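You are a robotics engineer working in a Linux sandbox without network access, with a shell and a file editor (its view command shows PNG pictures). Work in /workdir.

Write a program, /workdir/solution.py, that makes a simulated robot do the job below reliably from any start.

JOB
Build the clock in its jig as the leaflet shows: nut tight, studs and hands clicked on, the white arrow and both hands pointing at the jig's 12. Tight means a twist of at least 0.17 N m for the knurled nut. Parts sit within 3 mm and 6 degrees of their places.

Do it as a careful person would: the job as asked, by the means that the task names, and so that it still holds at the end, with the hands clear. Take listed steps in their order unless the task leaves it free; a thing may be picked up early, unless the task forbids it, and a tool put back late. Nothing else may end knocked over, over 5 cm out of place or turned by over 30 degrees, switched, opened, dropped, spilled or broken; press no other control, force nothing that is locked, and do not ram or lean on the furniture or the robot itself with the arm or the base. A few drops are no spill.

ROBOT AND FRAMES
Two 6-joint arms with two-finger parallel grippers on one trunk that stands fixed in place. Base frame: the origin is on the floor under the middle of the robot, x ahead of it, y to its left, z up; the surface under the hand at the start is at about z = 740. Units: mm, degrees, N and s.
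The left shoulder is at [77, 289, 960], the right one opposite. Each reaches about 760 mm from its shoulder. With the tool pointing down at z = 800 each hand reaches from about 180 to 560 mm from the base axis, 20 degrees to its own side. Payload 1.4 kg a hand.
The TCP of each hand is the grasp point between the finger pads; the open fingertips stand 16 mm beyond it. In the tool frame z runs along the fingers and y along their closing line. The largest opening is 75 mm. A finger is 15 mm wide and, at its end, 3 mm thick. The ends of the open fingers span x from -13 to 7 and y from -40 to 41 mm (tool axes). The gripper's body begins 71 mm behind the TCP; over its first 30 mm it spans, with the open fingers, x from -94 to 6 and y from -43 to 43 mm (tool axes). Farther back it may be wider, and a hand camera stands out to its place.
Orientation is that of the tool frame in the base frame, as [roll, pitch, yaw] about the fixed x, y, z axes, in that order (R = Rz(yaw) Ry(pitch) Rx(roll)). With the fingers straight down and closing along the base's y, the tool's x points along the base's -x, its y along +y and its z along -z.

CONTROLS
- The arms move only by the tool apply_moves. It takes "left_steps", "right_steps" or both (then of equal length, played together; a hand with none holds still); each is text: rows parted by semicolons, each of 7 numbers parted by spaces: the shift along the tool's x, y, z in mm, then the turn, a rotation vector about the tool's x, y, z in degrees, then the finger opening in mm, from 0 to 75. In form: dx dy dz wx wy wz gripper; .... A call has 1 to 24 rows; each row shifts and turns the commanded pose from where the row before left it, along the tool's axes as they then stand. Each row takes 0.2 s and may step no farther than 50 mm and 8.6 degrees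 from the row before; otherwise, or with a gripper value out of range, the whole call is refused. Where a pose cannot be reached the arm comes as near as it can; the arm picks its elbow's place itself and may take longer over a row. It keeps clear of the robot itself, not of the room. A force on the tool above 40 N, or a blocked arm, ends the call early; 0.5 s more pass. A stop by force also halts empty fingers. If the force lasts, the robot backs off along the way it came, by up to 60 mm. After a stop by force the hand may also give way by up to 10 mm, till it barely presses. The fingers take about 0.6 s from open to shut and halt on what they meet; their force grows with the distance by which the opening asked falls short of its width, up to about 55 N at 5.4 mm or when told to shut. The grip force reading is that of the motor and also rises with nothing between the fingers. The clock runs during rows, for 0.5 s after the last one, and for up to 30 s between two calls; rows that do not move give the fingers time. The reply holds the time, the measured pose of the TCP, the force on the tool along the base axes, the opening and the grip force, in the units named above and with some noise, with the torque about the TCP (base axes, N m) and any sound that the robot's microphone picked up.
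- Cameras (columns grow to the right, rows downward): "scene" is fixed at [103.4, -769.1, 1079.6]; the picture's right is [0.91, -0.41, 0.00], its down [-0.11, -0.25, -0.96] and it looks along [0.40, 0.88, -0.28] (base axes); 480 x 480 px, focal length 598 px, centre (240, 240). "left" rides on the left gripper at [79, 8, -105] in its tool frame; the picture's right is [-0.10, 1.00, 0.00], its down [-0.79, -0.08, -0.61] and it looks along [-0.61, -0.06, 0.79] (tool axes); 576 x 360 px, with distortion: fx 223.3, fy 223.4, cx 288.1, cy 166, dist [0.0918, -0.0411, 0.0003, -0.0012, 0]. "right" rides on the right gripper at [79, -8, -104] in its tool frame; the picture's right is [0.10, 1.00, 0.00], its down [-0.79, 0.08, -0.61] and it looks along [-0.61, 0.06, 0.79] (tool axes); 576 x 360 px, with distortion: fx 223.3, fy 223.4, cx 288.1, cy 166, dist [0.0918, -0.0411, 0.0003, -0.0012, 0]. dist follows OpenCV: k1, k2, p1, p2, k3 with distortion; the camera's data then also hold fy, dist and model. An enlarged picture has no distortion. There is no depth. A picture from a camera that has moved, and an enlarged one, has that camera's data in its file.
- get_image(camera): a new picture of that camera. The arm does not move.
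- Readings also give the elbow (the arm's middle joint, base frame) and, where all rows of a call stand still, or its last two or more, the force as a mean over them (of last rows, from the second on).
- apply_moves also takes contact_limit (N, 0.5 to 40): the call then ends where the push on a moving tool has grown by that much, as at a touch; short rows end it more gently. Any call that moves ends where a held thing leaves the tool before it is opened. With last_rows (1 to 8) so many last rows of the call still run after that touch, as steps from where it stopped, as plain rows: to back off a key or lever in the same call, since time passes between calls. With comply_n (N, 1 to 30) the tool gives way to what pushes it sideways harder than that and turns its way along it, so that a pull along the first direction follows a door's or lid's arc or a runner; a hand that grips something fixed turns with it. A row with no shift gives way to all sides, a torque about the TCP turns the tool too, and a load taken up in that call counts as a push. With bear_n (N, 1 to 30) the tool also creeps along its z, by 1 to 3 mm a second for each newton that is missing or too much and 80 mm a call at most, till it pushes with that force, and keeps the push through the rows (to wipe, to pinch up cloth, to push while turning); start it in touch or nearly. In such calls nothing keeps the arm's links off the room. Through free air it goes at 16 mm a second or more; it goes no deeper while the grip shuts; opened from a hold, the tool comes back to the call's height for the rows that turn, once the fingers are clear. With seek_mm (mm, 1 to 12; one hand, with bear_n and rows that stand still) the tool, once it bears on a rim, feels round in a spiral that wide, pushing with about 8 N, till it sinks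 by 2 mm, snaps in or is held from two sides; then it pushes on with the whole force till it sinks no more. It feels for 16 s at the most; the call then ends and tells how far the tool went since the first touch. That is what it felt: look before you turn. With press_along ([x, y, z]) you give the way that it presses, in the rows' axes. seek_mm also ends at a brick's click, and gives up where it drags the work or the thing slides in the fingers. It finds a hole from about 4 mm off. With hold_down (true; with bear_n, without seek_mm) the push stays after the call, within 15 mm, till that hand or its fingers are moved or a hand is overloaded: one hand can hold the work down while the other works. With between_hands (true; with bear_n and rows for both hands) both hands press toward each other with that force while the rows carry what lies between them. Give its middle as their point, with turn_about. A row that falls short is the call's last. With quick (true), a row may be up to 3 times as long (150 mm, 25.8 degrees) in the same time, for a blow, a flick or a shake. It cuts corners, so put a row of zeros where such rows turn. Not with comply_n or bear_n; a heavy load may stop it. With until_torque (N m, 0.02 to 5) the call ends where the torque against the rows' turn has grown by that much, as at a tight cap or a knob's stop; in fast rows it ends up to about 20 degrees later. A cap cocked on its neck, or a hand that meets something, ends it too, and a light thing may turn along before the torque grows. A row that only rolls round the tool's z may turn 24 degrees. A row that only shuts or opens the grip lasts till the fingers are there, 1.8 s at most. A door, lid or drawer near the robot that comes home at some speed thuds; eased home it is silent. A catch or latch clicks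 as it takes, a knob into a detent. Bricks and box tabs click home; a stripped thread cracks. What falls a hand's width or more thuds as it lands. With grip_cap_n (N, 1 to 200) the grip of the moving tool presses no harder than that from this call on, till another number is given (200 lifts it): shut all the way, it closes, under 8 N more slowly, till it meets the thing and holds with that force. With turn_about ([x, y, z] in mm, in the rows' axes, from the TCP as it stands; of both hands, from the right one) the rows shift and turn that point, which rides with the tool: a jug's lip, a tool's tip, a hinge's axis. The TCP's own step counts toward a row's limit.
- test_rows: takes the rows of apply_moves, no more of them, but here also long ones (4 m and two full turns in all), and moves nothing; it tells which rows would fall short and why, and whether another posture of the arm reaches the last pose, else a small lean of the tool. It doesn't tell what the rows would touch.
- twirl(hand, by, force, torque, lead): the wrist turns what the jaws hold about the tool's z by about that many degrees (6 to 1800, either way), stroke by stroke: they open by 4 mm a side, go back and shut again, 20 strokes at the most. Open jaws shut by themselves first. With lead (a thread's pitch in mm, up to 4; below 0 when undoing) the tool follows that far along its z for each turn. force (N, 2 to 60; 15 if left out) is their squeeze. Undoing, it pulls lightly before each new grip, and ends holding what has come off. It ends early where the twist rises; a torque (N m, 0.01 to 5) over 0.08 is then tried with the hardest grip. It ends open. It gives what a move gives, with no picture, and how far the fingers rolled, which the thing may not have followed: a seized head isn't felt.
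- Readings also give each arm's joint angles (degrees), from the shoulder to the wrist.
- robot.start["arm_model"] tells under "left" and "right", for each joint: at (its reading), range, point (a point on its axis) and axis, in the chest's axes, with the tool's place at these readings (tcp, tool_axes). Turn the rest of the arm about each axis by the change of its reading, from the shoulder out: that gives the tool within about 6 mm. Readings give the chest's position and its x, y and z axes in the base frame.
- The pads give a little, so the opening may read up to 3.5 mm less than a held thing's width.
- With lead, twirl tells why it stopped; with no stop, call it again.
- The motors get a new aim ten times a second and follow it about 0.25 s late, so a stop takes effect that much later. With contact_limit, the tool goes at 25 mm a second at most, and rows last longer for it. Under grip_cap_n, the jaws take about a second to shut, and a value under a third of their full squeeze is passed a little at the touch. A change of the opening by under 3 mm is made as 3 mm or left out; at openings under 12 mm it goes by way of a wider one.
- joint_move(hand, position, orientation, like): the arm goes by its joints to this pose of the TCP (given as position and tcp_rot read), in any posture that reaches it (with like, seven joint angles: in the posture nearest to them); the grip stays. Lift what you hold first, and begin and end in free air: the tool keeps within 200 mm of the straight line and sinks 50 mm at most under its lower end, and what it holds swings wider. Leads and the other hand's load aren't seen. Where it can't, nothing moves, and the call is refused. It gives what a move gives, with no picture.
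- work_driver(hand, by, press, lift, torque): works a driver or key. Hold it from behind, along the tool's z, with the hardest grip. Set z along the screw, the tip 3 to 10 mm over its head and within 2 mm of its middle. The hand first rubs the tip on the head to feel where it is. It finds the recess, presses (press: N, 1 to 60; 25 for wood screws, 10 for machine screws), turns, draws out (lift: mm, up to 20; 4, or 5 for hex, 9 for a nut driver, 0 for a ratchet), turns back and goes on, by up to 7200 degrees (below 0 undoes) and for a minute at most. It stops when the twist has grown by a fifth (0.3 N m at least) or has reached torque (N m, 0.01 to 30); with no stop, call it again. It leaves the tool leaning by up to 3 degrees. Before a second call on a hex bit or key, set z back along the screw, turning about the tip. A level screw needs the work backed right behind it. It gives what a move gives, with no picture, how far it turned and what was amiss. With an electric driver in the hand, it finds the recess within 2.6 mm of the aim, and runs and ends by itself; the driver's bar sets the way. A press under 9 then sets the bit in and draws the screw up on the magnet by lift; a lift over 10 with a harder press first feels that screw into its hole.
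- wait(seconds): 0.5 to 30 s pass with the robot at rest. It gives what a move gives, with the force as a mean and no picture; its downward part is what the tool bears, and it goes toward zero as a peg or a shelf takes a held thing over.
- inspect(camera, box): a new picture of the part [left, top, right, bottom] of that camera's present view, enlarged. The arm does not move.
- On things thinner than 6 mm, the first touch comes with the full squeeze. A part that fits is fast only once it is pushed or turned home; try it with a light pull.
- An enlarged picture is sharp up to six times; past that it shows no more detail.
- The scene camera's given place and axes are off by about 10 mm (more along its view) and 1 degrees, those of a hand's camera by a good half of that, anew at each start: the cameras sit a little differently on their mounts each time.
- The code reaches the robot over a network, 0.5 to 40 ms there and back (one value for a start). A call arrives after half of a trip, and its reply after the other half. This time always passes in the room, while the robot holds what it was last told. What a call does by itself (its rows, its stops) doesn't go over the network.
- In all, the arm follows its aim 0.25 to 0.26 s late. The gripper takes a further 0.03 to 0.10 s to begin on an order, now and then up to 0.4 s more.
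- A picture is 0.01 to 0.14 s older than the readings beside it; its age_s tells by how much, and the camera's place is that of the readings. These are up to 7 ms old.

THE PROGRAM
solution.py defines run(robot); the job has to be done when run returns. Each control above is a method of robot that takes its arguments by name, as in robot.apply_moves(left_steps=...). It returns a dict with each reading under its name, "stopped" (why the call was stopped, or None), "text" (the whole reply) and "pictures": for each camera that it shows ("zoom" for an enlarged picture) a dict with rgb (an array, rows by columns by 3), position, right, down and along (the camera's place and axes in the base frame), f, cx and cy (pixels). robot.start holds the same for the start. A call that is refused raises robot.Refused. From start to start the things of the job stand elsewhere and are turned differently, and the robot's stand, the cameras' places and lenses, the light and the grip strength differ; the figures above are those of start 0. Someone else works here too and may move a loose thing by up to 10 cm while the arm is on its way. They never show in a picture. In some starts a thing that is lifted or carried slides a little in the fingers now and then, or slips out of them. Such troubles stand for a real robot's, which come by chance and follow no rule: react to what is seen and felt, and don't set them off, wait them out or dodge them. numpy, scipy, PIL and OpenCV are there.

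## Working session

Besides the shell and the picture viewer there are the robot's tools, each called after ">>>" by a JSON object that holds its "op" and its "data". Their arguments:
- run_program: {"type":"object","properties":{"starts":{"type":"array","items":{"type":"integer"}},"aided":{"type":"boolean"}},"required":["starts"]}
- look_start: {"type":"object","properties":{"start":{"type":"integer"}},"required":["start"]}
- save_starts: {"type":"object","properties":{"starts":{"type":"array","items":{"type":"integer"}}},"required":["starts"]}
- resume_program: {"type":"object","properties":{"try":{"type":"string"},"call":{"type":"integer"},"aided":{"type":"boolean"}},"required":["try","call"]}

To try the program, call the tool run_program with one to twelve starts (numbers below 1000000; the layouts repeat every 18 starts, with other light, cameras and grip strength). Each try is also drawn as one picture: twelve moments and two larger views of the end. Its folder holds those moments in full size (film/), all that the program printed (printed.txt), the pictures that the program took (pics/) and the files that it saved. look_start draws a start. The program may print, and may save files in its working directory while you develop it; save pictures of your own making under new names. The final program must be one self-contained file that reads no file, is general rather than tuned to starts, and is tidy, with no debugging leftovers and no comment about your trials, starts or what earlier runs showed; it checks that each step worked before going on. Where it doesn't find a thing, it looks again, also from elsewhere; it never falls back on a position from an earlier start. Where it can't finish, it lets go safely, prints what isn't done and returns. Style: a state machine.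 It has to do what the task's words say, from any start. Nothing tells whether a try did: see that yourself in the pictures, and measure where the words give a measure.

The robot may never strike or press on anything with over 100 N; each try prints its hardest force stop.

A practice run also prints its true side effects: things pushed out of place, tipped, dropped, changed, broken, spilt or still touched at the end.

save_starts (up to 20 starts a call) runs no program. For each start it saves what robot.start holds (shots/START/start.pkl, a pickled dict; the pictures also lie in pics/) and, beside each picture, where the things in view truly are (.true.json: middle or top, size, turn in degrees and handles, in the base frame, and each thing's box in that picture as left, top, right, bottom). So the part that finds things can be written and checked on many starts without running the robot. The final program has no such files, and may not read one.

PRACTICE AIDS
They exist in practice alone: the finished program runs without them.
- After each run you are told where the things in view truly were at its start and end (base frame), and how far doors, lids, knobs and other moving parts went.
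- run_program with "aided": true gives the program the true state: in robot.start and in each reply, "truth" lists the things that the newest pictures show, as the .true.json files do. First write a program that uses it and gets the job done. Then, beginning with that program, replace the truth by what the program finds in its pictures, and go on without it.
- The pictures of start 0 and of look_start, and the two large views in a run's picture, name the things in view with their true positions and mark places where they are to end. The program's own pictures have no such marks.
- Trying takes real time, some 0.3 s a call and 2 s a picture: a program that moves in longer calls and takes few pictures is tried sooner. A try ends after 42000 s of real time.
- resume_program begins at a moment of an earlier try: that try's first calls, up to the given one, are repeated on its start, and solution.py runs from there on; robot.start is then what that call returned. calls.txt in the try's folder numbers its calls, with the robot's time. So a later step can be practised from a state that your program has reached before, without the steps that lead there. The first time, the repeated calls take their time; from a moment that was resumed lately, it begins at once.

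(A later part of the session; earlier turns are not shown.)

```bash
cd /workdir && cat src/arm.py src/grip.py
```

```text
# ---------------------------------------------------------------- arms

JOINT_RANGE = np.array([[-140, -80, 30, -86, -86, -116], [140, 112, 170, 86, 86, 116]], float)
SPARE = np.array([1.5, 1.5, 6, 1.5, 1.5, 1.5])               # beyond that range, for corrections
STIFFNESS = np.radians([80, 80, 80, 15, 10, 10])            # N m for each degree off the aim
FRICTION = np.array([0.3, 1.1, 0.8, 0.75, 0.5, 0.5])        # degrees by which a joint trails its aim
DITHER = np.array([0.9, 2.4, 2.2, 2.6, 2.0, 1.8])           # a swing that frees each joint
FLEX = np.array([0, 0.04, 0.08, 0.3, 0.6, 0])               # degrees of sag for each N m
PLAY = np.array([0, 0, 0, 0.12, 0.07, 0])
STRIDE = np.array([6, 6, 6, 6, 6, 7.5])                     # degrees in a row, on the way
TUCKED = np.array([12, 92, 70, 0])                          # the middle joints of an arm that is drawn in
SHOULDER = np.eye(6)[1]
TOOL = shift(44, 0, 166.3)
# How far a reading may be off: joint offsets, the camera's mount, the shift and lean of the foot.
ERROR_SPREAD = np.array([1, 1, 1, 3, 3, 3, 5, 5, 5, 0.6, 0.6, 0.6, 8, 8, 8, 0.6, 1])


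def links(joints):
    """The frames of the six joints and of the tool, from the arm's foot."""
    a, b, c, d, e, f = joints
    steps = [rz(a), shift(20) @ ry(b), shift(z=264) @ ry(c), shift(-60, 0, 245) @ ry(d),
             shift(z=74) @ rx(e), rz(f), TOOL]
    return np.array(list(itertools.accumulate(steps, np.matmul)))


def joint_axes(frames):
    return frames[range(6), :3, [2, 1, 1, 1, 0, 2]]


def joints_for(tools, least_elbow=15):
    """The joints that bring the tool to each of these poses, or as near as the stretched arm gets."""
    x, y, z = np.moveaxis(tools[..., :3, 3] - tools[..., :3, :3] @ at(TOOL), -1, 0)
    swing = np.arctan2(y, x)
    first, second, third = np.moveaxis(tools[..., :3, :3], (-2, -1), (0, 1))
    out, across = np.cos(swing) * first + np.sin(swing) * second, np.cos(swing) * second - np.sin(swing) * first
    pitch = np.arctan2(out[2], third[2]) % (2 * np.pi)
    flange = np.cos(pitch) * out - np.sin(pitch) * third
    ahead, above = np.hypot(x, y) - 20 - 74 * np.sin(pitch), z - 74 * np.cos(pitch)
    upper, fore, crook = 264, np.hypot(60, 245), np.arctan2(60, 245)
    bend = np.arccos(np.clip((ahead ** 2 + above ** 2 - upper ** 2 - fore ** 2) / (2 * upper * fore), -1, 1))
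    bend = np.maximum(bend, np.radians(least_elbow) - crook)
    shoulder = np.arctan2(ahead, above) - np.arctan2(fore * np.sin(bend), upper + fore * np.cos(bend))
    return np.degrees(np.stack([swing, shoulder, bend + crook, pitch - shoulder - bend - crook,
                                -np.arcsin(np.clip(across[2], -1, 1)), np.arctan2(-flange[1], flange[0])], axis=-1))


def sag(joints):
    """How far the arm's own weight bends each joint beyond its motor."""
    frames = links(joints)
    places = frames[:, :3, 3]
    masses = np.array([0, 1.4, 1.0, 0.45, 1.1, 0])[:, None]
    middles = (places[:-1] + places[1:]) / 2
    middles[3:5] = places[3:5] + [[50], [70]] * frames[3:5, :3, 2]
    beyond = np.cumsum(np.c_[masses * middles, masses][::-1], axis=0)[::-1]
    levers, axes = beyond[:, :3] - beyond[:, 3:] * places[:6], joint_axes(frames)
    torques = 9.81e-3 * (levers[:, 0] * axes[:, 1] - levers[:, 1] * axes[:, 0])
    return FLEX * torques + PLAY * np.tanh(torques / 0.05)


def room(joints):
    """Degrees left to the nearest end of a joint."""
    return np.minimum(joints - JOINT_RANGE[0], JOINT_RANGE[1] - joints).min(axis=-1)


class Arm:
    """One arm: its readings, the aim of its motors, and the errors found in its readings."""

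    def __init__(self, robot, side):
        self.robot, self.side = robot, side
        self.outward = 1 if side == 'left' else -1
        self.foot = shift(60, 300 * self.outward, 960)
        self.errors, self.load, self.snaps = np.zeros(len(ERROR_SPREAD)), None, 0
        self.take(robot.start)
        self.aim, self.opening, self.bias, self.gain = self.joints, OPEN, np.zeros(6), 0.7
        self.lens = robot.start['pictures'][side]
        self.mount = inverse(self.as_read(self.joints)) @ camera_pose(self.lens)

    def take(self, reply):
        pose = shift(*reply[self.side + '_position'])
        pose[:3, :3] = Rotation.from_euler('xyz', reply[self.side + '_tcp_rot'], degrees=True).as_matrix()
        self.joints = joints_for(inverse(self.foot) @ pose)
        self.gap = reply[self.side + '_finger_gap']
        self.force = np.array(reply.get(self.side + '_mean force', reply[self.side + '_wrist_force']))
        self.torque = np.array(reply[self.side + '_wrist_torque'])
        self.text = reply.get('text', '')
        self.snaps += self.text.count('snap') - self.text.count('pop')

    def as_read(self, joints):
        return self.foot @ links(joints)[-1]

    def true_foot(self):
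        return self.foot @ from_step([*self.errors[12:], 0])

    def true_mount(self):
        return self.mount @ from_step(self.errors[6:12])

    def pose(self, joints=None):
        """Where the tool truly is at these readings."""
        joints = self.joints if joints is None else joints
        return self.true_foot() @ links(joints + self.errors[:6] + sag(joints))[-1]

    def camera(self, joints=None):
        return self.pose(joints) @ self.true_mount()

    def solve_roughly(self, poses):
        elbow = JOINT_RANGE[0, 2] - SPARE[2] + self.errors[2]
        return joints_for(inverse(self.true_foot()) @ poses, elbow) - self.errors[:6]

    def solve(self, pose):
        """The readings at which the tool truly has this pose."""
        joints = self.solve_roughly(pose)
        return joints - sag(joints)

    def look(self, point=None, width=None, masked=True):
        """A picture of about that many mm round the point; without a point, the whole view."""
        size = np.array(self.lens['rgb'].shape[1::-1], float)
        middle = half = size / 2
        if point is not None:
            local = apply(inverse(self.camera()), point)
            flat = local[:2] / max(local[2], 10)
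            square = min(flat @ flat, 1.5)
            flat *= 1 + self.lens['dist'][0] * square + self.lens['dist'][1] * square ** 2
            half = size / 2 * np.clip(self.lens['f'] * width / max(local[2], 10) / size[1], 1 / 6, 1)
            middle = np.clip(self.lens['f'] * flat + [self.lens['cx'], self.lens['cy']], half, size - half)
        box = [round(float(edge)) for edge in (*(middle - half), *(middle + half))]
        picture = self.robot.inspect(camera=self.side, box=box)['pictures']['zoom']
        self.joints = joints_for(inverse(self.foot) @ camera_pose(picture) @ inverse(self.mount))
        view = View(self, picture)
        if masked:
            view.cover(gripper(round(self.gap)), view.tool, 2 + view.focal / 300)
        return view

    def rows(self, path):
        """The rows that take the aim through these joints."""
        rows, start = [], self.aim
        for end in path:
            for count in itertools.count(1 + int(np.abs(end - start).max() / 8)):
                poses = [self.as_read(joints) for joints in np.linspace(start, end, count + 1)]
                steps = np.array([to_step(inverse(a) @ b) for a, b in zip(poses, poses[1:])])
                if (np.linalg.norm(steps.reshape(-1, 2, 3), axis=2) < [40, 8]).all():
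                    break
            rows += [' '.join(f'{value:.4f}' for value in (*step, self.opening)) for step in steps]
            start = end
        return rows

    def send(self, path, **options):
        path = np.clip(path, JOINT_RANGE[0] - SPARE, JOINT_RANGE[1] + SPARE)
        rows = self.rows(path)
        for first in range(0, len(rows), 24):
            steps = {self.side + '_steps': '; '.join(rows[first:first + 24])}
            reply = self.robot.apply_moves(**steps, **options)
            self.take(reply)
            if reply['stopped'] or 'out of reach' in self.text:
                self.anchor()
                raise Trouble(f"the {self.side} arm was stopped: {reply['stopped'] or 'out of reach'}")
        self.aim = np.array(path[-1])

    def anchor(self):
        """Sets the aim of the motors to where the arm is, so that it is known again."""
        self.aim = self.joints
        pose = self.as_read(self.aim)
        angles = Rotation.from_matrix(pose[:3, :3]).as_euler('xyz', degrees=True)
        try:
            self.take(self.robot.joint_move(hand=self.side, position=at(pose).tolist(), orientation=angles.tolist()))
        except self.robot.Refused:
            pass

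    def jacobian(self, joints):
        """The shift of the fingertips for each degree of each joint."""
        frames = links(joints + self.errors[:6])
        return np.radians(np.cross(joint_axes(frames), apply(frames[-1], [0, 0, 16]) - frames[:6, :3, 3]))

    def lean(self, joints, force):
        """How far the aim must lie beyond the joints for the fingertips to push with this force."""
        return np.degrees(self.jacobian(joints)) @ force / 1000 / STIFFNESS

    def swing(self, joints):
        """A swing of all joints beyond their friction that hardly moves the fingertips."""
        signs = np.array([(1, *rest) for rest in itertools.product(BOTH, repeat=5)])
        shifts = signs * (DITHER - FRICTION) @ self.jacobian(joints)
        return DITHER * signs[np.linalg.norm(shifts, axis=1).argmin()]

    def set_opening(self, opening, **options):
        self.opening = float(np.clip(opening, 0, OPEN))
        self.send([self.aim] * 3, **options)

    def relax(self):
        """Stops pushing."""
        self.send([self.joints + self.bias])

    def way(self, pose, floor, tuck):
        """A path to the pose that keeps the gripper above the floor and draws the arm in by a share."""
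        goal = self.solve(pose)
        path = []
        for share in np.linspace(0, 1, 2 + int(np.abs((goal - self.aim) / STRIDE).max() + 6 * tuck)):
            joints = self.aim + share * (goal - self.aim)
            joints[1:5] += tuck * np.sin(np.pi * share) * (TUCKED - joints[1:5])
            between = self.pose(joints)
            short = floor - lowest(between, gripper(OPEN).corners)
            path.append(self.solve(raised(between, short)) if short > 0 else joints)
        return path + [goal]

    def travel(self, path):
        self.send(path + path[-1:])
        self.anchor()
        self.bias, self.gain = np.zeros(6), 0.7

    def glide(self, pose, step=10):
        """Goes along a straight line, by that many mm a row."""
        start = self.pose(self.aim - self.bias)
        whole = to_step(inverse(start) @ pose)
        shares = np.linspace(0, 1, 2 + int(np.linalg.norm(whole) / step))[1:]
        self.send([self.solve(start @ from_step(share * whole)) + self.bias for share in shares])

    def learn(self, pose):
        """Takes a share of this miss into the bias; the share shrinks as the misses average out."""
        self.bias = self.bias + self.gain * np.clip(self.solve(pose) - self.joints, -2.5, 2.5)
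        self.gain = max(0.3, self.gain / (1 + self.gain))

    def settle(self, pose, force=(0, 0, 0), swings=9):
        """Goes straight to a near pose in fading swings, which leave each joint amid its friction."""
        start, goal = self.aim, self.solve(pose) + self.bias
        swing = self.swing(goal)
        goal = goal + self.lean(goal, force)
        lead = int(np.linalg.norm(to_step(inverse(self.as_read(start)) @ self.as_read(goal))) / 6)
        self.send([start + (goal - start) * min(1, (i + lead + 1) / (lead + 1))
                   + swing * (-1) ** i * min(1, 1 - i / swings) for i in range(-lead, swings + 1)])

    def reach(self, pose, level=1.0, upright=1.5, tries=4):
        """Settles at the pose till the readings agree with it within these distances."""
        for _ in range(tries):
            self.settle(pose)
            self.learn(pose)
            miss = apply(self.pose(), TIP[0]) - apply(pose, TIP[0])
            if np.hypot(*miss[:2]) < level and abs(miss[2]) < upright:
                break

    def arc_over(self, pose, height):
        """The pose that high over this one from which the shoulder alone lowers the tool into it."""
        joints = self.solve(pose)
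        return self.pose(joints + SHOULDER * height / self.jacobian(joints)[1, 2])

    def lower(self, height):
        """Sinks to that height, or onto what is in the way, while all joints but the shoulder stick."""
        turn = (height - self.pose()[2, 3]) / self.jacobian(self.joints)[1, 2]
        turn += (self.joints + self.bias + FRICTION - self.aim)[1]
        self.send([self.aim + SHOULDER * part for part in np.linspace(0, turn, 2 + int(abs(turn) / 0.5))[1:]])

    def stir(self, pose, down, side, turns=3):
        """Pushes down at the pose while a fading push goes round and round it."""
        goal = self.solve(pose) + self.bias
        swing, count = self.swing(goal), 7 * turns
        self.send([goal + self.lean(goal, apply(rz(360 / 7 * i), [side * (1 - (i / count) ** 2), 0, -down]))
                   + 0.6 * swing * (-1) ** i * (i < count) for i in range(count + 1)])


# ---------------------------------------------------------------- taking and leaving a part

class Lost(Trouble):
    """The part is no longer between the fingers."""


class Grip:
    """One arm's hold on one part, from picking it up to letting it go."""

    def __init__(self, cell, part, grasp):
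        self.cell, self.arm, self.part, self.kind = cell, grasp.arm, part, part.kind
        self.planned = self.taken = self.held = inverse(grasp.pose) @ grasp.rest.pose
        self.askew, self.snaps = abs(self.planned[1, 2]) > 0.1, self.arm.snaps

    def snapped(self):
        return self.arm.snaps > self.snaps

    def look(self, guess, radius, spread, slide, yaws=(0,)):
        axes = guess @ rz(bearing((inverse(guess) @ self.arm.pose())[:, 1]) - 90)
        view = self.cell.look(self.arm, self.kind.shape, guess, radius + 6, self.part)
        return locate(view, self.kind.shape, [guess @ rz(yaw) for yaw in yaws], radius, spread, 3, slide, axes)

    def holding(self):
        return -4 - 4 * self.askew < self.arm.gap - self.kind.width < 2 + 6 * self.askew

    def watch(self, radius=6):
        """Sees how the part sits between the fingers."""
        if not self.holding():
            raise Lost(f'the {self.kind.name} is not between the fingers')
        guess = self.arm.pose() @ (self.taken if radius > 3 else self.held)
        yaws = (0, -5, 5, -10, 10, -15, 15) if self.kind.pointed else (0,)
        match = self.look(guess, radius, [2, 0.5, 2, 0.5, 3, 8 * self.kind.pointed + 0.1], self.arm.camera(), yaws)
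        self.part.pose = match.pose if match.score > 0.4 and match.seen > 0.15 else guess
        self.held = inverse(self.arm.pose()) @ self.part.pose

    def follow(self, pose, radius):
        """Sees where the part lies now, and shifts the pose of the tool along with it."""
        match = self.look(self.part.pose, radius, [radius / 2, radius / 2, 1, 0.3, 0.3, 1], SAME)
        if match.score < 0.4 or match.weakest < 0.15:
            raise Trouble(f'the {self.kind.name} has moved')
        moved = shift(*at(match.pose) - at(self.part.pose))
        self.part.pose = moved @ self.part.pose
        return moved @ pose

    def pick(self):
        arm, part, kind = self.arm, self.part, self.kind
        pose = part.pose @ inverse(self.planned)
        to_floor = abs(lowest(pose, TIP) - lowest(part.pose, kind.shape.corners)) < 1
        arm.opening = kind.opening
        self.cell.go(arm, raised(pose, HOVER))
        arm.reach(raised(pose, 22), tries=1)
        pose = self.follow(pose, 8)
        for _ in range(3):
            arm.reach(arm.arc_over(pose, 6 * to_floor), 1.5, 3 if to_floor else 1.5, 3)
            before, pose = pose, self.follow(pose, 4)
            if np.linalg.norm(at(pose) - at(before)) < 2:
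                break
        if to_floor:
            arm.lower(pose[2, 3] - 3)
        arm.set_opening(0, grip_cap_n=kind.squeeze)
        if not self.holding():
            raise Lost(f'the fingers missed the {kind.name}')
        self.held = self.taken = shift(*(at(inverse(arm.pose()) @ part.pose) - at(self.planned)) * [1, 0, 1]) @ self.planned
        arm.load = part
        arm.glide(raised(pose, HOVER), 7)

    def placing(self, grasp, place):
        """The tool's pose that puts the part, as it is now held, to this place: upright if the arm allows."""
        foot = [0, 0, self.kind.shape.corners[:, 2].min()]
        for share in (1, 0.75) if self.kind.pointed and grasp.rest.base else (1, 0.6, 0.3, 0):
            pose = grasp.pose @ from_step(share * to_step(self.planned @ inverse(self.held)))
            pose = shift(*apply(place, foot) - apply(pose @ self.held, foot)) @ pose
            sunk = lowest(place, self.kind.body) - min(lowest(pose @ self.held, self.kind.body), lowest(pose, TIP))
            pose = raised(pose, 0 if grasp.rest.base else sunk)
            if share == 0 or all(self.cell.free(self.arm, raised(pose, height), self.arm.gap, 0)
                                 for height in (2.5, self.kind.entry + 12)):
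                return pose
        raise Trouble(f'the {self.kind.name} has turned too far between the fingers')

    def lay(self, grasp):
        """Sets the part down on a flat top."""
        self.cell.go(self.arm, raised(grasp.pose, HOVER))
        self.watch()
        pose = self.placing(grasp, grasp.rest.pose)
        self.arm.reach(self.arm.arc_over(pose, 8), 2, 3, 2)
        self.arm.lower(pose[2, 3] - 2)

    def work_in(self, goal):
        """Wiggles the part down as far as it goes; returns how far it is left above its seat."""
        arm, before = self.arm, np.inf
        height = arm.pose()[2, 3] - goal[2, 3]
        while height < before - 2.5:
            before = height
            arm.settle(raised(goal, max(height - 8, -3)), swings=6)
            if arm.pose()[2, 3] - goal[2, 3] > max(before - 2.5, self.kind.home - 1.5) and not self.snapped():
                arm.stir(raised(goal, before - 1), 3, 3)
            height = arm.pose()[2, 3] - goal[2, 3]
            if height < self.kind.home or self.snapped():
                return 0
        return height

    def pegged(self, base, place):
        """Whether the peg of the held stud is seen to be in the hole."""
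        self.watch(2)
        foot = apply(inverse(self.cell.refit(self.arm, base) @ place) @ self.part.pose, -PEG * UP)
        return np.hypot(*foot[:2]) < min(3, -1.6 * (foot[2] + 2))

    def insert(self, grasp):
        """Brings the part into its hole or onto the shaft, by eye and then by feel."""
        arm, kind, base = self.arm, self.kind, grasp.rest.base
        place = inverse(base.pose) @ grasp.rest.pose
        self.cell.go(arm, raised(grasp.pose, kind.entry + 25))
        goal, lead = grasp.pose, 4 * kind.slides
        for _ in range(7):
            arm.reach(raised(goal, kind.entry + 11), tries=1)
            self.watch()
            goal = self.placing(grasp, self.cell.refit(arm, base) @ place)
            arm.reach(arm.arc_over(raised(goal, kind.entry - lead), 7 + lead), 0.8, 3, 2)
            if kind in STUDS:
                arm.lower(goal[2, 3] - 2)
                if not self.pegged(base, place):
                    arm.stir(raised(goal, 2), 2, 2.5)
                if self.snapped() or self.pegged(base, place):
                    return goal
            else:
                arm.lower(goal[2, 3] + kind.entry - 3 - lead)
                if self.work_in(goal) <= (kind.entry - 5) * kind.slides:
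                    return goal
        raise Trouble(f'the {kind.name} does not find its place on the {base.name}')

    def press(self, goal, most):
        """Pushes ever harder till the part is heard to snap."""
        for force in range(7, most + 1, 4):
            if not self.snapped():
                self.arm.settle(goal, (0, 0, -force), 3)
        self.arm.glide(goal)

    def release(self):
        arm = self.arm
        arm.relax()
        if arm.load:
            self.part.pose, arm.load = arm.pose() @ self.held, None
        arm.set_opening(self.kind.opening)

    def let_go(self):
        self.release()
        self.arm.glide(raised(self.arm.pose(), HOVER), 7)

    def press_again(self, goal):
        """Takes hold of a part that is in place but was not heard to snap, and presses it home."""
        self.arm.reach(raised(goal, 2))
        self.arm.set_opening(0, grip_cap_n=self.kind.squeeze)
        if self.holding():
            self.press(goal, 31)
        self.let_go()

    def unhook(self, goal):
        """Lifts a ring that hangs on the shoulder of the thread and lets it slide down anew."""
        arm, shoulder = self.arm, raised(goal, self.kind.entry + THREAD_TOP - PIN_TOP)
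        arm.reach(raised(shoulder, -5))
        arm.set_opening(0, grip_cap_n=self.kind.squeeze)
        found = self.holding()
        if found:
            arm.settle(raised(shoulder, 6))
        self.let_go()
        return found


class Fitter:
    """Brings loose parts to their seats, one grasp at a time, and looks at the outcome of each."""

    def __init__(self, cell):
        self.cell, self.finder, self.planner = cell, Finder(cell), Planner(cell)

    def loose(self, kind):
        return [part for part in self.finder.parts(kind) if not part.seated]

    def look_for(self, kind, near, most=30):
        count = len(self.loose(kind))
        self.finder.search([kind], near, lambda: len(self.loose(kind)) > count, most)

    def misfit(self, arm, part, base, place):
        """How the part lies against its place on the base, as a step; None if it is not seen there."""
        guess = self.cell.refit(arm, base) @ place
        view = self.cell.look(arm, part.shape, guess, 12, part)
        play = 1.5 if part.kind is MOVEMENTS else 0.1
        match = best_of(fit(view, part.shape, raised(guess, height) @ rz(yaw), [play, play, 2, play, play, 4])
                        for height in (0, 2, -2, 4) for yaw in ((0, -5, 5) if part.kind.pointed else (0,)))
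        return to_step(inverse(guess) @ match.pose) if match.score > 0.4 else None

    def seat(self, grip, leave):
        """Puts the held part into its seat, lets go, and looks whether it is home."""
        arm, part, kind, base = grip.arm, grip.part, grip.kind, leave.rest.base
        place = inverse(base.pose) @ leave.rest.pose
        goal = grip.insert(leave)
        if kind.snaps:
            grip.press(goal, 23)
        grip.let_go()
        for attempt in range(3 if kind.snaps else 7):
            step = self.misfit(arm, part, base, place)
            if grip.snapped() if kind.snaps and attempt < 2 else kind.is_home(step):
                part.pose, part.seated = base.pose @ place, True
                return base.mounted.append(part)
            if kind.snaps and step is not None and attempt < 2:
                grip.press_again(goal)
            elif not (kind.slides and grip.unhook(goal)):
                break

    def transfer(self, part, take, leave):
        """One grasp: takes the part from where it lies and leaves it at the next rest."""
        grip = Grip(self.cell, part, take)
        try:
            grip.pick()
            if leave.rest.base is None:
                grip.lay(leave)
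            elif leave.rest.base is self.cell.tray:
                grip.insert(leave)
            else:
                return self.seat(grip, leave)
        except Trouble as trouble:
            print(f'Trying again: {trouble}.')
            self.planner.mishaps.append(leave.pose if take.arm.load else take.pose)
            if take.arm.load and grip.holding():
                take.arm.glide(raised(take.arm.pose(), HOVER), 7)
                grip.lay(take)
            if isinstance(trouble, Displaced):
                raise
        grip.let_go()

    def choose(self, kind, near):
        """The most promising loose part of this kind."""
        if not self.loose(kind):
            self.look_for(kind, near)
        if not self.loose(kind):
            raise Trouble(f'no loose {kind.name} is to be seen')
        return max(self.loose(kind), key=lambda part: part.score - lean_of(part.pose) / 300)

    def next_grasp(self, part, goals):
        """Plans the next grasp, and looks closely whether the part lies as the plan takes it to."""
        for _ in range(3):
            route, expected = self.planner.route(part, goals), part.pose
            if not self.finder.examine(route[0].arm if route else self.cell.nearer(part.middle()), part):
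                return []
            if alike(part.kind, part.pose, expected):
                break
        return self.planner.route(part, goals)[:2]

    def install(self, kind, base, places):
        """Seats one part of this kind at one of the places on the base, and returns it."""
        part = self.choose(kind, at(self.cell.tray.pose))
        for _ in range(14):
            grasps = self.next_grasp(part, [Rest(base.pose @ place, base) for place in places])
            if grasps:
                self.transfer(part, *grasps)
                if part.seated:
                    return part
            else:
                part.score -= 0.5
                self.look_for(kind, part.middle(), 0 if part in self.cell.things else 3)
                part = self.choose(kind, part.middle())
        raise Trouble(f'no grasp brings a {kind.name} to its place')


def alike(kind, pose, other):
    """Whether two sightings of a part agree on how it lies."""
    return np.abs(pose - other)[:3, [0, 2] if kind.pointed else [2]].max() < 0.3
```

```bash
cd /workdir && cat src/cell.py src/parts.py
```

```text
# ---------------------------------------------------------------- the table and what stands on it

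CARRY = TABLE + 105         # above everything that stands on the table

Landmark = collections.namedtuple('Landmark', 'shape height yaws')
LANDMARKS = {
    'tray': Landmark(TRAY, 0, range(-28, 29, 4)),
    'jig': Landmark(JIG, 0, range(0, 360, 6)),
    'face': Landmark(FACE, STAND_TOP, range(0, 30, 5)),
    'stand': Landmark(STAND, 0, range(-90, 90, 4)),
    'leaflet': Landmark(LEAFLET, 0, range(-24, 25, 3)),
}


class Displaced(Trouble):
    """A big thing is not where it was last seen."""


class Thing:
    """Something on the table, where it was last seen, and what is mounted on it."""

    def __init__(self, name, shape, pose):
        self.name, self.shape, self.pose, self.mounted = name, shape, pose, []

    def move(self, pose):
        for thing in self.mounted:
            thing.move(pose @ inverse(self.pose) @ thing.pose)
        self.pose = pose

    def distance(self, points):
        return self.shape.distance(apply(inverse(self.pose), points))


class Cell:
    """Both arms and the things between which they move."""

    def __init__(self, robot):
        self.left, self.right = self.arms = [Arm(robot, side) for side in ('left', 'right')]
        self.calibration = Calibration(self.arms)
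        self.things = []
        self.tray = self.jig = self.face = self.stand = self.leaflet = None

    def nearer(self, point):
        return self.left if point[1] > 20 else self.right

    def support(self, points):
        """The height of the top on which a loose part would lie at each point."""
        heights = np.full(len(points), TABLE)
        for thing in (self.tray, self.jig, self.face, self.stand):
            local = apply(inverse(thing.pose), points)
            for solid in thing.shape.solids:
                local[:, 2] = top = solid.corners[-1, 2]
                heights = np.maximum(heights, (solid.distance(local) < 0.01) * (thing.pose[2, 3] + top))
        return heights

    def clearance(self, shape, pose, but=()):
        """The least distance between this shape and anything else."""
        points = apply(pose, shape.cloud)
        least = points[:, 2].min() - TABLE
        for thing in self.things:
            near = np.linalg.norm(points - apply(thing.pose, thing.shape.middle), axis=1) < thing.shape.radius + 30
            if near.any() and thing not in but:
                inside = shape.distance(apply(inverse(pose) @ thing.pose, thing.shape.cloud)).min()
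                least = min(least, min(inside, thing.distance(points[near]).min()) - 15 * (thing is self.leaflet))
        return least

    def clear(self, arm, joints, gap, margin, but=()):
        """Whether the arm at these joints has that much room round the gripper."""
        hand = gripper(round(gap))
        own = np.vstack([apply(arm.as_read(joints), hand.cloud), apply(arm.foot @ links(joints)[3], WRIST.cloud)])
        return (PLATFORM.distance(own).min() > 9
                and self.clearance(hand, arm.pose(joints), [*but, arm.load]) >= margin
                and self.clearance(WRIST, arm.true_foot() @ links(joints + arm.errors[:6])[3]) >= 12)

    def free(self, arm, pose, gap, margin, but=()):
        joints = arm.solve(pose)
        return room(joints) >= 0 and self.clear(arm, joints, gap, margin, but)

    def take_to(self, arm, pose, floor=CARRY):
        for tuck in (0, 0.3, 0.6, 1):
            path = arm.way(pose, floor, tuck)
            if all(self.clear(arm, joints, arm.gap, 8) for joints in path[1:-2]):
                break
        arm.travel(path)

    def park(self, arm):
        rest = shift(230, 470 * arm.outward, 990) @ pointing(45 * arm.outward, 0)
        if np.linalg.norm(at(arm.pose()) - at(rest)) > 60:
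            self.take_to(arm, rest, CARRY + 20)

    def go(self, arm, pose, floor=CARRY):
        """Takes this arm to the pose, once the other one is out of its way."""
        self.park(self.right if arm is self.left else self.left)
        self.take_to(arm, pose, floor)

    def viewpoint(self, arm, point, distance, turn=0, tilt=0, roll=0):
        """A pose in which the camera faces the point, as nearly as it can from the given side."""
        straight = bearing(point - at(arm.foot))
        changes = itertools.product(range(-120, 121, 15), range(-30, 51, 5), range(0, 241, 40))
        for more_turn, more_tilt, farther in sorted(changes, key=lambda c: abs(c[0]) / 2 + abs(c[1]) + c[2] / 4):
            axes = pointing(straight + turn + more_turn, tilt + more_tilt) @ rx(roll)
            pose = shift(*point) @ axes @ shift(*(np.array([0.4, 0, -0.92]) * (distance + farther) - at(arm.mount)))
            if pose[2, 3] > CARRY and room(arm.solve_roughly(pose)) > 0 and self.free(arm, pose, OPEN, 20):
                return pose
        raise Trouble(f'the {arm.side} camera has no view of {np.round(point)}')

    def face_toward(self, arm, point, *side):
        arm.opening = OPEN
        self.go(arm, self.viewpoint(arm, point, *side))

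    def look(self, arm, shape, pose, margin, but=None):
        """A picture of this shape's place that knows which other things stand in front of it."""
        view = arm.look(apply(pose, shape.middle), 2 * (shape.radius + margin))
        for thing in self.things:
            local = inverse(thing.pose)
            points, eye = apply(local @ pose, shape.cloud), apply(local, at(view.eye))
            view.screens += [(solid, thing.pose) for solid in thing.shape.solids
                             if thing is not but and solid.hides(points, eye, 0.6).any()]
        return view

    def refit(self, arm, thing, radius=8, yaws=(0,)):
        """Where a big thing stands as this arm sees it now, which cancels what is left of its errors."""
        view = self.look(arm, thing.shape, thing.pose, radius - 0.1 * thing.shape.radius, thing)
        match = locate(view, thing.shape, [thing.pose @ rz(yaw) for yaw in yaws], radius, [4, 4, 3, 1, 1, 2], 2)
        if match.score < 0.42 or match.seen < 0.2:
            raise Displaced(f'the {thing.name} is not where it was')
        thing.move(level(match.pose, thing.pose[2, 3]))
        return match.pose


# ---------------------------------------------------------------- survey

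def sight_fingers(cell, arm):
    """Finds how the camera sits on its mount from a picture of the open fingers."""
    arm.opening = OPEN
    for x, y in ((330, 330), (380, 150), (300, 430)):
        cell.go(arm, shift(x, y * arm.outward, CARRY + 50) @ pointing(0, 0))
        view = arm.look(apply(arm.pose(), [7, 0, 0]), 85, masked=False)
        guesses = [shift(*view.eye[:3, 2] * depth) @ view.tool for depth in range(-21, 22, 3)]
        match = locate(view, OPEN_FINGERS, guesses, 20, ERROR_SPREAD[6:12], slide=view.eye)
        if match.score > 0.62:
            return cell.calibration.add(view, None, match)
    raise Trouble(f'the {arm.side} camera does not make out its fingers')


def discover(cell, arm, name, near, but=None):
    """Looks over the table, from one place after another, till the landmark shows."""
    shape, height, yaws = LANDMARKS[name]
    wide = shape in (LEAFLET, STAND)
    spread = [20, 20, 3, 0.5, 0.5, 5] if wide else [20, 20, 15, 4, 4, 5]
    for x, y, turn in ((0, 0, 0), (-60, -130, 20), (-60, 130, -20), (90, 0, 50), (0, -300, 0), (0, 300, 0)):
        spot = shift(near[0] + x, near[1] + y, TABLE + height)
        cell.face_toward(arm, at(spot), 430, turn, 20 * (shape is LEAFLET))
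        view = cell.look(arm, shape, spot, 1000, but)
        match = locate(view, shape, [spot @ rz(yaw) for yaw in yaws], 200, spread, 10)
        view = cell.look(arm, shape, match.pose, 10, but)
        match = best_of(fit(view, shape, match.pose @ rz(yaw), spread, (12, 10, 8, 6, 4, 3, 2, 2))
                        for yaw in range(0, 360, 90 if shape is JIG else 360))
        if match.score > (0.45 if shape is LEAFLET else 0.55) and match.seen > (0.28 if wide or but else 0.6):
            return view, match
    raise Trouble(f'the {name} is nowhere to be seen')


def add_landmark(cell, arm, name, near):
    view, match = discover(cell, arm, name, near)
    thing = Thing(name, LANDMARKS[name].shape, level(match.pose, TABLE + LANDMARKS[name].height))
    cell.things.append(thing)
    if thing.shape not in (LEAFLET, STAND):
        cell.calibration.add(view, thing, match)
    return thing


def sight(cell, arm, thing, *sides):
    """More pictures of a landmark, to calibrate the arm by; each side is distance, turn, tilt and roll."""
    for side in sides:
        middle = apply(thing.pose, thing.shape.middle / 2)
        cell.face_toward(arm, middle, *side)
        view = arm.look(middle, 250)
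        match = locate(view, thing.shape, [thing.pose @ rz(yaw) for yaw in (0, -4, -2, 2, 4)], 45, [10, 10, 10, 3, 3, 3])
        match = fit(view, thing.shape, match.pose, [10, 10, 10, 3, 3, 3])
        if match.score > 0.55 and match.seen > 0.5:
            cell.calibration.add(view, thing, match)


def survey(cell):
    """Finds the landmarks, working outward from the jig, and calibrates both arms on them."""
    left, right = cell.arms
    cell.things, cell.calibration = [], Calibration(cell.arms)
    for arm in cell.arms:
        arm.anchor()
    sight_fingers(cell, left)
    cell.jig = add_landmark(cell, left, 'jig', at(left.foot) + [440, -110, 0])
    sight(cell, left, cell.jig, (330, 40, 10))
    cell.face = add_landmark(cell, left, 'face', at(cell.jig.pose) + [-40, 320, 0])
    cell.leaflet = add_landmark(cell, left, 'leaflet', at(cell.jig.pose) + [200, 0, 0])
    sight(cell, left, cell.face, (230, 80, 0, 10), (280, -30, -15, -10), (220, -70, 25))
    cell.stand = add_landmark(cell, left, 'stand', at(cell.face.pose))
    sight(cell, left, cell.jig, (230, -90, 5, 10), (220, -20, 30, -10), (300, 10, -15), (230, 90, 15))
    cell.tray = add_landmark(cell, left, 'tray', at(cell.jig.pose) + [-100, -280, 0])
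    sight(cell, left, cell.tray, (240, 60, 10), (240, -50, 20))
    sight_fingers(cell, right)
    view, match = discover(cell, right, 'tray', at(cell.tray.pose), cell.tray)
    cell.calibration.add(view, cell.tray, match)
    sight(cell, right, cell.tray, (300, 50, 10), (230, 100, 5, 10), (260, 20, -20, -10), (220, -30, 25), (230, -95, 10))
    sight(cell, right, cell.jig, (260, -40, 20), (260, 40, 20))
    for arm in cell.arms:
        if cell.calibration.agreeing(arm) < 6:
            raise Trouble(f'the pictures of the {arm.side} camera do not agree')


# ---------------------------------------------------------------- loose parts

@dataclasses.dataclass(eq=False)
class Kind:
    name: str
    shape: Shape
    colour: tuple           # in Lab
    width: float            # between the fingers
    low: float              # height of the fingertips above its underside
    squeeze: float
    entry: float            # how far above its seat it first meets the hole or the shaft
    home: float             # how far above its seat it is surely in
    proud: float            # how far above its seat it may be left
    count: int = 1
    leans: tuple = (0,)     # the ways in which it can lie
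    pointed: bool = False   # it has a 12 of its own
    snaps: bool = False

    @property
    def body(self):
        return self.shape.solids[0].corners

    @property
    def middle(self):
        return (self.body.min(axis=0) + self.body.max(axis=0)) / 2

    @property
    def slides(self):
        """Whether it slides down the shaft by itself."""
        return not (self.snaps or self.pointed)

    @property
    def opening(self):
        return self.width + 14

    def stances(self):
        """Its poses on a flat top, with the middle of its body over the origin."""
        poses = [rz(yaw) @ ry(lean) @ shift(*-self.middle) for lean in self.leans
                 for yaw in range(0, 360, 8 if self.pointed else 20 if lean % 180 else 360)]
        return [raised(pose, -lowest(pose, self.shape.corners)) for pose in poses]

    def stance(self, pose):
        """The yaw and the lean of a part, taken as one of its ways of lying if that is near."""
        lean = min(self.leans, key=lambda lean: abs(lean - lean_of(pose)))
        if abs(lean - lean_of(pose)) > 12 and not self.pointed:
            lean = 5 * round(lean_of(pose) / 5)
        return bearing(pose[:, 2]) if lean % 180 else bearing(pose[:, 1]) - 90, lean

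    def lying(self, pose, yaw, lean):
        """The pose with this yaw and lean that keeps the middle of the body where it is."""
        return shift(*apply(pose, self.middle)) @ rz(yaw) @ ry(lean) @ shift(*-self.middle)

    def merit(self, match):
        return match.evidence * match.score * (0.75 if self.stance(match.pose)[1] % 90 else 1)

    def is_home(self, step):
        return step is not None and step[2] < self.proud and np.hypot(*step[3:5]) < 3.5

    def has_colour(self, tint, leeway=1.0):
        chroma, wanted = np.hypot(*tint[1:]), np.hypot(*self.colour[1:])
        if wanted < 20:
            return chroma < 17 * leeway and abs(tint[0] - self.colour[0]) < 50 * leeway
        return chroma > 0.45 * wanted / leeway and abs(bearing(tint[1:]) - bearing(self.colour[1:])) < 22 * leeway


WHITE, BRASS = (100, 0, 2), (80, 0, 54)
MOVEMENTS = Kind('movement', MOVEMENT, (15, 0, -2), 8, 23, 50, NEST_TOP - PLATE_TOP, 4.5, 3, pointed=True)
GASKETS = Kind('gasket', GASKET, (50, 0, -8), 26.5, -3, 18, 40, 16, 3)
WASHERS = Kind('washer', WASHER, BRASS, 24, -3.5, 20, 30, 8, 3)
NUTS = Kind('nut', NUT, WHITE, 21.5, 2.5, 40, 22, 3, 6.5, leans=(0, 90))
QUARTER_STUDS = Kind('quarter stud', QUARTER_STUD, BRASS, 16, 3, 40, PEG, 3.5, 0.7, 4, (0, 40, 90, 180), snaps=True)
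HOUR_STUDS = Kind('hour stud', HOUR_STUD, WHITE, 12, 3, 40, PEG, 3.5, 0.7, 8, (0, 50, 90, 180), snaps=True)
HOUR_HANDS = Kind('hour hand', HOUR_HAND, (68, 30, 46), 15, 3, 40, 17, 5, 0.7, pointed=True, snaps=True)
MINUTE_HANDS = Kind('minute hand', MINUTE_HAND, (92, -22, 68), 15, 3, 40, 8, 4.5, 0.7, pointed=True, snaps=True)
STUDS = (QUARTER_STUDS, HOUR_STUDS)
KINDS = (MOVEMENTS, HOUR_HANDS, MINUTE_HANDS, GASKETS, WASHERS, NUTS, *STUDS)


class Part(Thing):
    def __init__(self, kind, match):
        super().__init__(kind.name, kind.shape, match.pose)
        self.kind, self.score, self.seated = kind, match.score, False

    def middle(self):
        return apply(self.pose, self.kind.middle)


class Finder:
    """Finds the loose parts, and tells how each one lies."""

    def __init__(self, cell):
        self.cell = cell
        self.sides = collections.deque([(0, -10), (50, 5), (-50, 5)])

    def parts(self, kind):
        return [thing for thing in self.cell.things if thing.shape is kind.shape]

    def guesses(self, kind, spot):
        cell = self.cell
        poses = [shift(*spot[:2], cell.support([spot])[0]) @ stance for stance in kind.stances()]
        holes = [cell.tray.pose @ hole for hole in RACK_HOLES] + [cell.face.pose @ hole for hole in FACE_HOLES]
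        for hole in holes:
            if kind in STUDS and apart(at(hole), spot) < 9:
                poses[0] = shift(*spot[:2], hole[2, 3])
        return poses

    def recognise(self, arm, kind, spot, radius, part=None):
        """The best fit of a part of this kind near the spot, if it is good enough."""
        guesses = ([part.pose] if part else []) + self.guesses(kind, spot)
        view = self.cell.look(arm, kind.shape, guesses[0], radius + 8 + 30 * kind.pointed, part)
        spread = [4, 4, 5, 8, 8, 6] if kind is MOVEMENTS else [4, 4, 1, 0.3, 0.3, 6]
        step = max(1.1, radius / 13)
        starts = scan(view, kind.shape, guesses, radius, step, 5, SAME)
        for guess in (*guesses[:2], guesses[-1]):
            starts += scan(view, kind.shape, [guess], radius, step, 1, SAME)
        match = max((fit(view, kind.shape, start, spread) for start in starts + guesses[:1]), key=kind.merit)
        if kind is not MOVEMENTS and 0.3 < match.score < 0.75:
            match = max(match, *self.slanted(view, kind, match.pose), key=kind.merit)
        if kind is MOVEMENTS:
            pose = fit(view, kind.shape, match.pose, spread, (20, 15, 10, 7, 5, 3)).pose
            match = fit(view, kind.shape, view.facing(pose, LETTERING, 90, Shape(SHAFT))[0], spread)
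        return match if self.credible(view, kind, match, 0.4 if part else 0.7) else None

    @staticmethod
    def slanted(view, kind, pose):
        """Fits near this pose at any slant, as the part may be propped up on something."""
        leans = [] if kind.pointed else range(20, min(max(kind.leans) + 50, 180), 20)
        guesses = [pose] + [kind.lying(pose, yaw, lean) for lean in leans for yaw in range(0, 360, 20)]
        for start in [pose] + scan(view, kind.shape, guesses, 4, 0.8, 4, SAME):
            free = fit(view, kind.shape, start, [4, 4, 2, 25, 25, 10], (10, 10, 7, 7, 5, 3)).pose
            yield fit(view, kind.shape, kind.lying(free, *kind.stance(free)), [4, 4, 1, 0.3, 0.3, 6])

    @staticmethod
    def credible(view, kind, match, seen):
        odd = 0.12 * (kind.stance(match.pose)[1] % 90 > 0)
        return (match.score > (0.57 if kind.pointed else 0.47) + odd and match.weakest > 0.28 + odd and match.seen > seen
                and kind.has_colour(view.tint(apply(match.pose, kind.body))))

    def vacant(self, point, margin):
        return all(thing.distance([point])[0] > (margin if isinstance(thing, Part) else -1)
                   for thing in self.cell.things)

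    def examine(self, arm, part):
        """Looks closely where the part was last seen, steeply if it lay on its side; forgets it if it is gone."""
        for turn, tilt in ((0, -10 if part.kind.stance(part.pose)[1] % 180 else 10), (50 * arm.outward, 15)):
            self.cell.face_toward(arm, part.middle(), 210, turn + self.sides[0][0] / 2, tilt)
            if match := self.recognise(arm, part.kind, part.middle(), 18, part):
                part.pose = match.pose
                break
        if not match or sum(apart(other.middle(), part.middle()) < 8 for other in self.parts(part.kind)) > 1:
            self.cell.things.remove(part)
        return part in self.cell.things

    def comb(self, arm, point, kinds):
        """Takes a closer look at each spot round the point that has the colour of a missing part."""
        view = arm.look(point, 250)
        view.cover(LEAFLET, self.cell.leaflet.pose, 8)
        for kind in kinds:
            size, height = np.ptp(kind.body[:, 0]) / 2, kind.middle[2] + 3
            for pixel in view.blobs(kind.colour, (size + 2) * view.scale(point))[:16]:
                ray = np.array([view.ground(pixel, TABLE + height + rise) for rise in range(50, -1, -1)])
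                spot = ray[np.argmax(self.cell.support(ray) > ray[:, 2] - height - 0.5)]
                if (len(self.parts(kind)) < kind.count + 2 * (kind in STUDS) and self.vacant(spot, 4)
                        and spot[0] > 130 and kind.has_colour(view.tint(spot + circle(0.7 * size, 0)), 1.15)):
                    match = self.recognise(arm, kind, spot, 4 + 0.7 * kind.shape.radius)
                    if match and self.vacant(Part(kind, match).middle(), 3):
                        self.cell.things.append(Part(kind, match))

    def search(self, kinds, near, enough, most=30):
        """Combs the table patch by patch, outward from the given point, till there are enough parts."""
        cell, (turn, tilt) = self.cell, self.sides[0]
        self.sides.rotate()
        patches = [apply(cell.tray.pose, [x, y, 0]) for x in (-45, 160) for y in range(-180, 800, 200)]
        patches += [apply(cell.tray.pose, [310, y, 0]) for y in (-180, 20)]
        patches = [[*near[:2], TABLE]] + [patch for patch in patches if apart(patch, near) > 50]
        for point in np.array(sorted(patches, key=lambda patch: apart(patch, near))[:most]):
            if not enough():
                arm = cell.nearer(point)
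                cell.face_toward(arm, point, 330, turn - bearing(point - at(arm.foot)) / 2, tilt)
                self.comb(arm, point, kinds)
```

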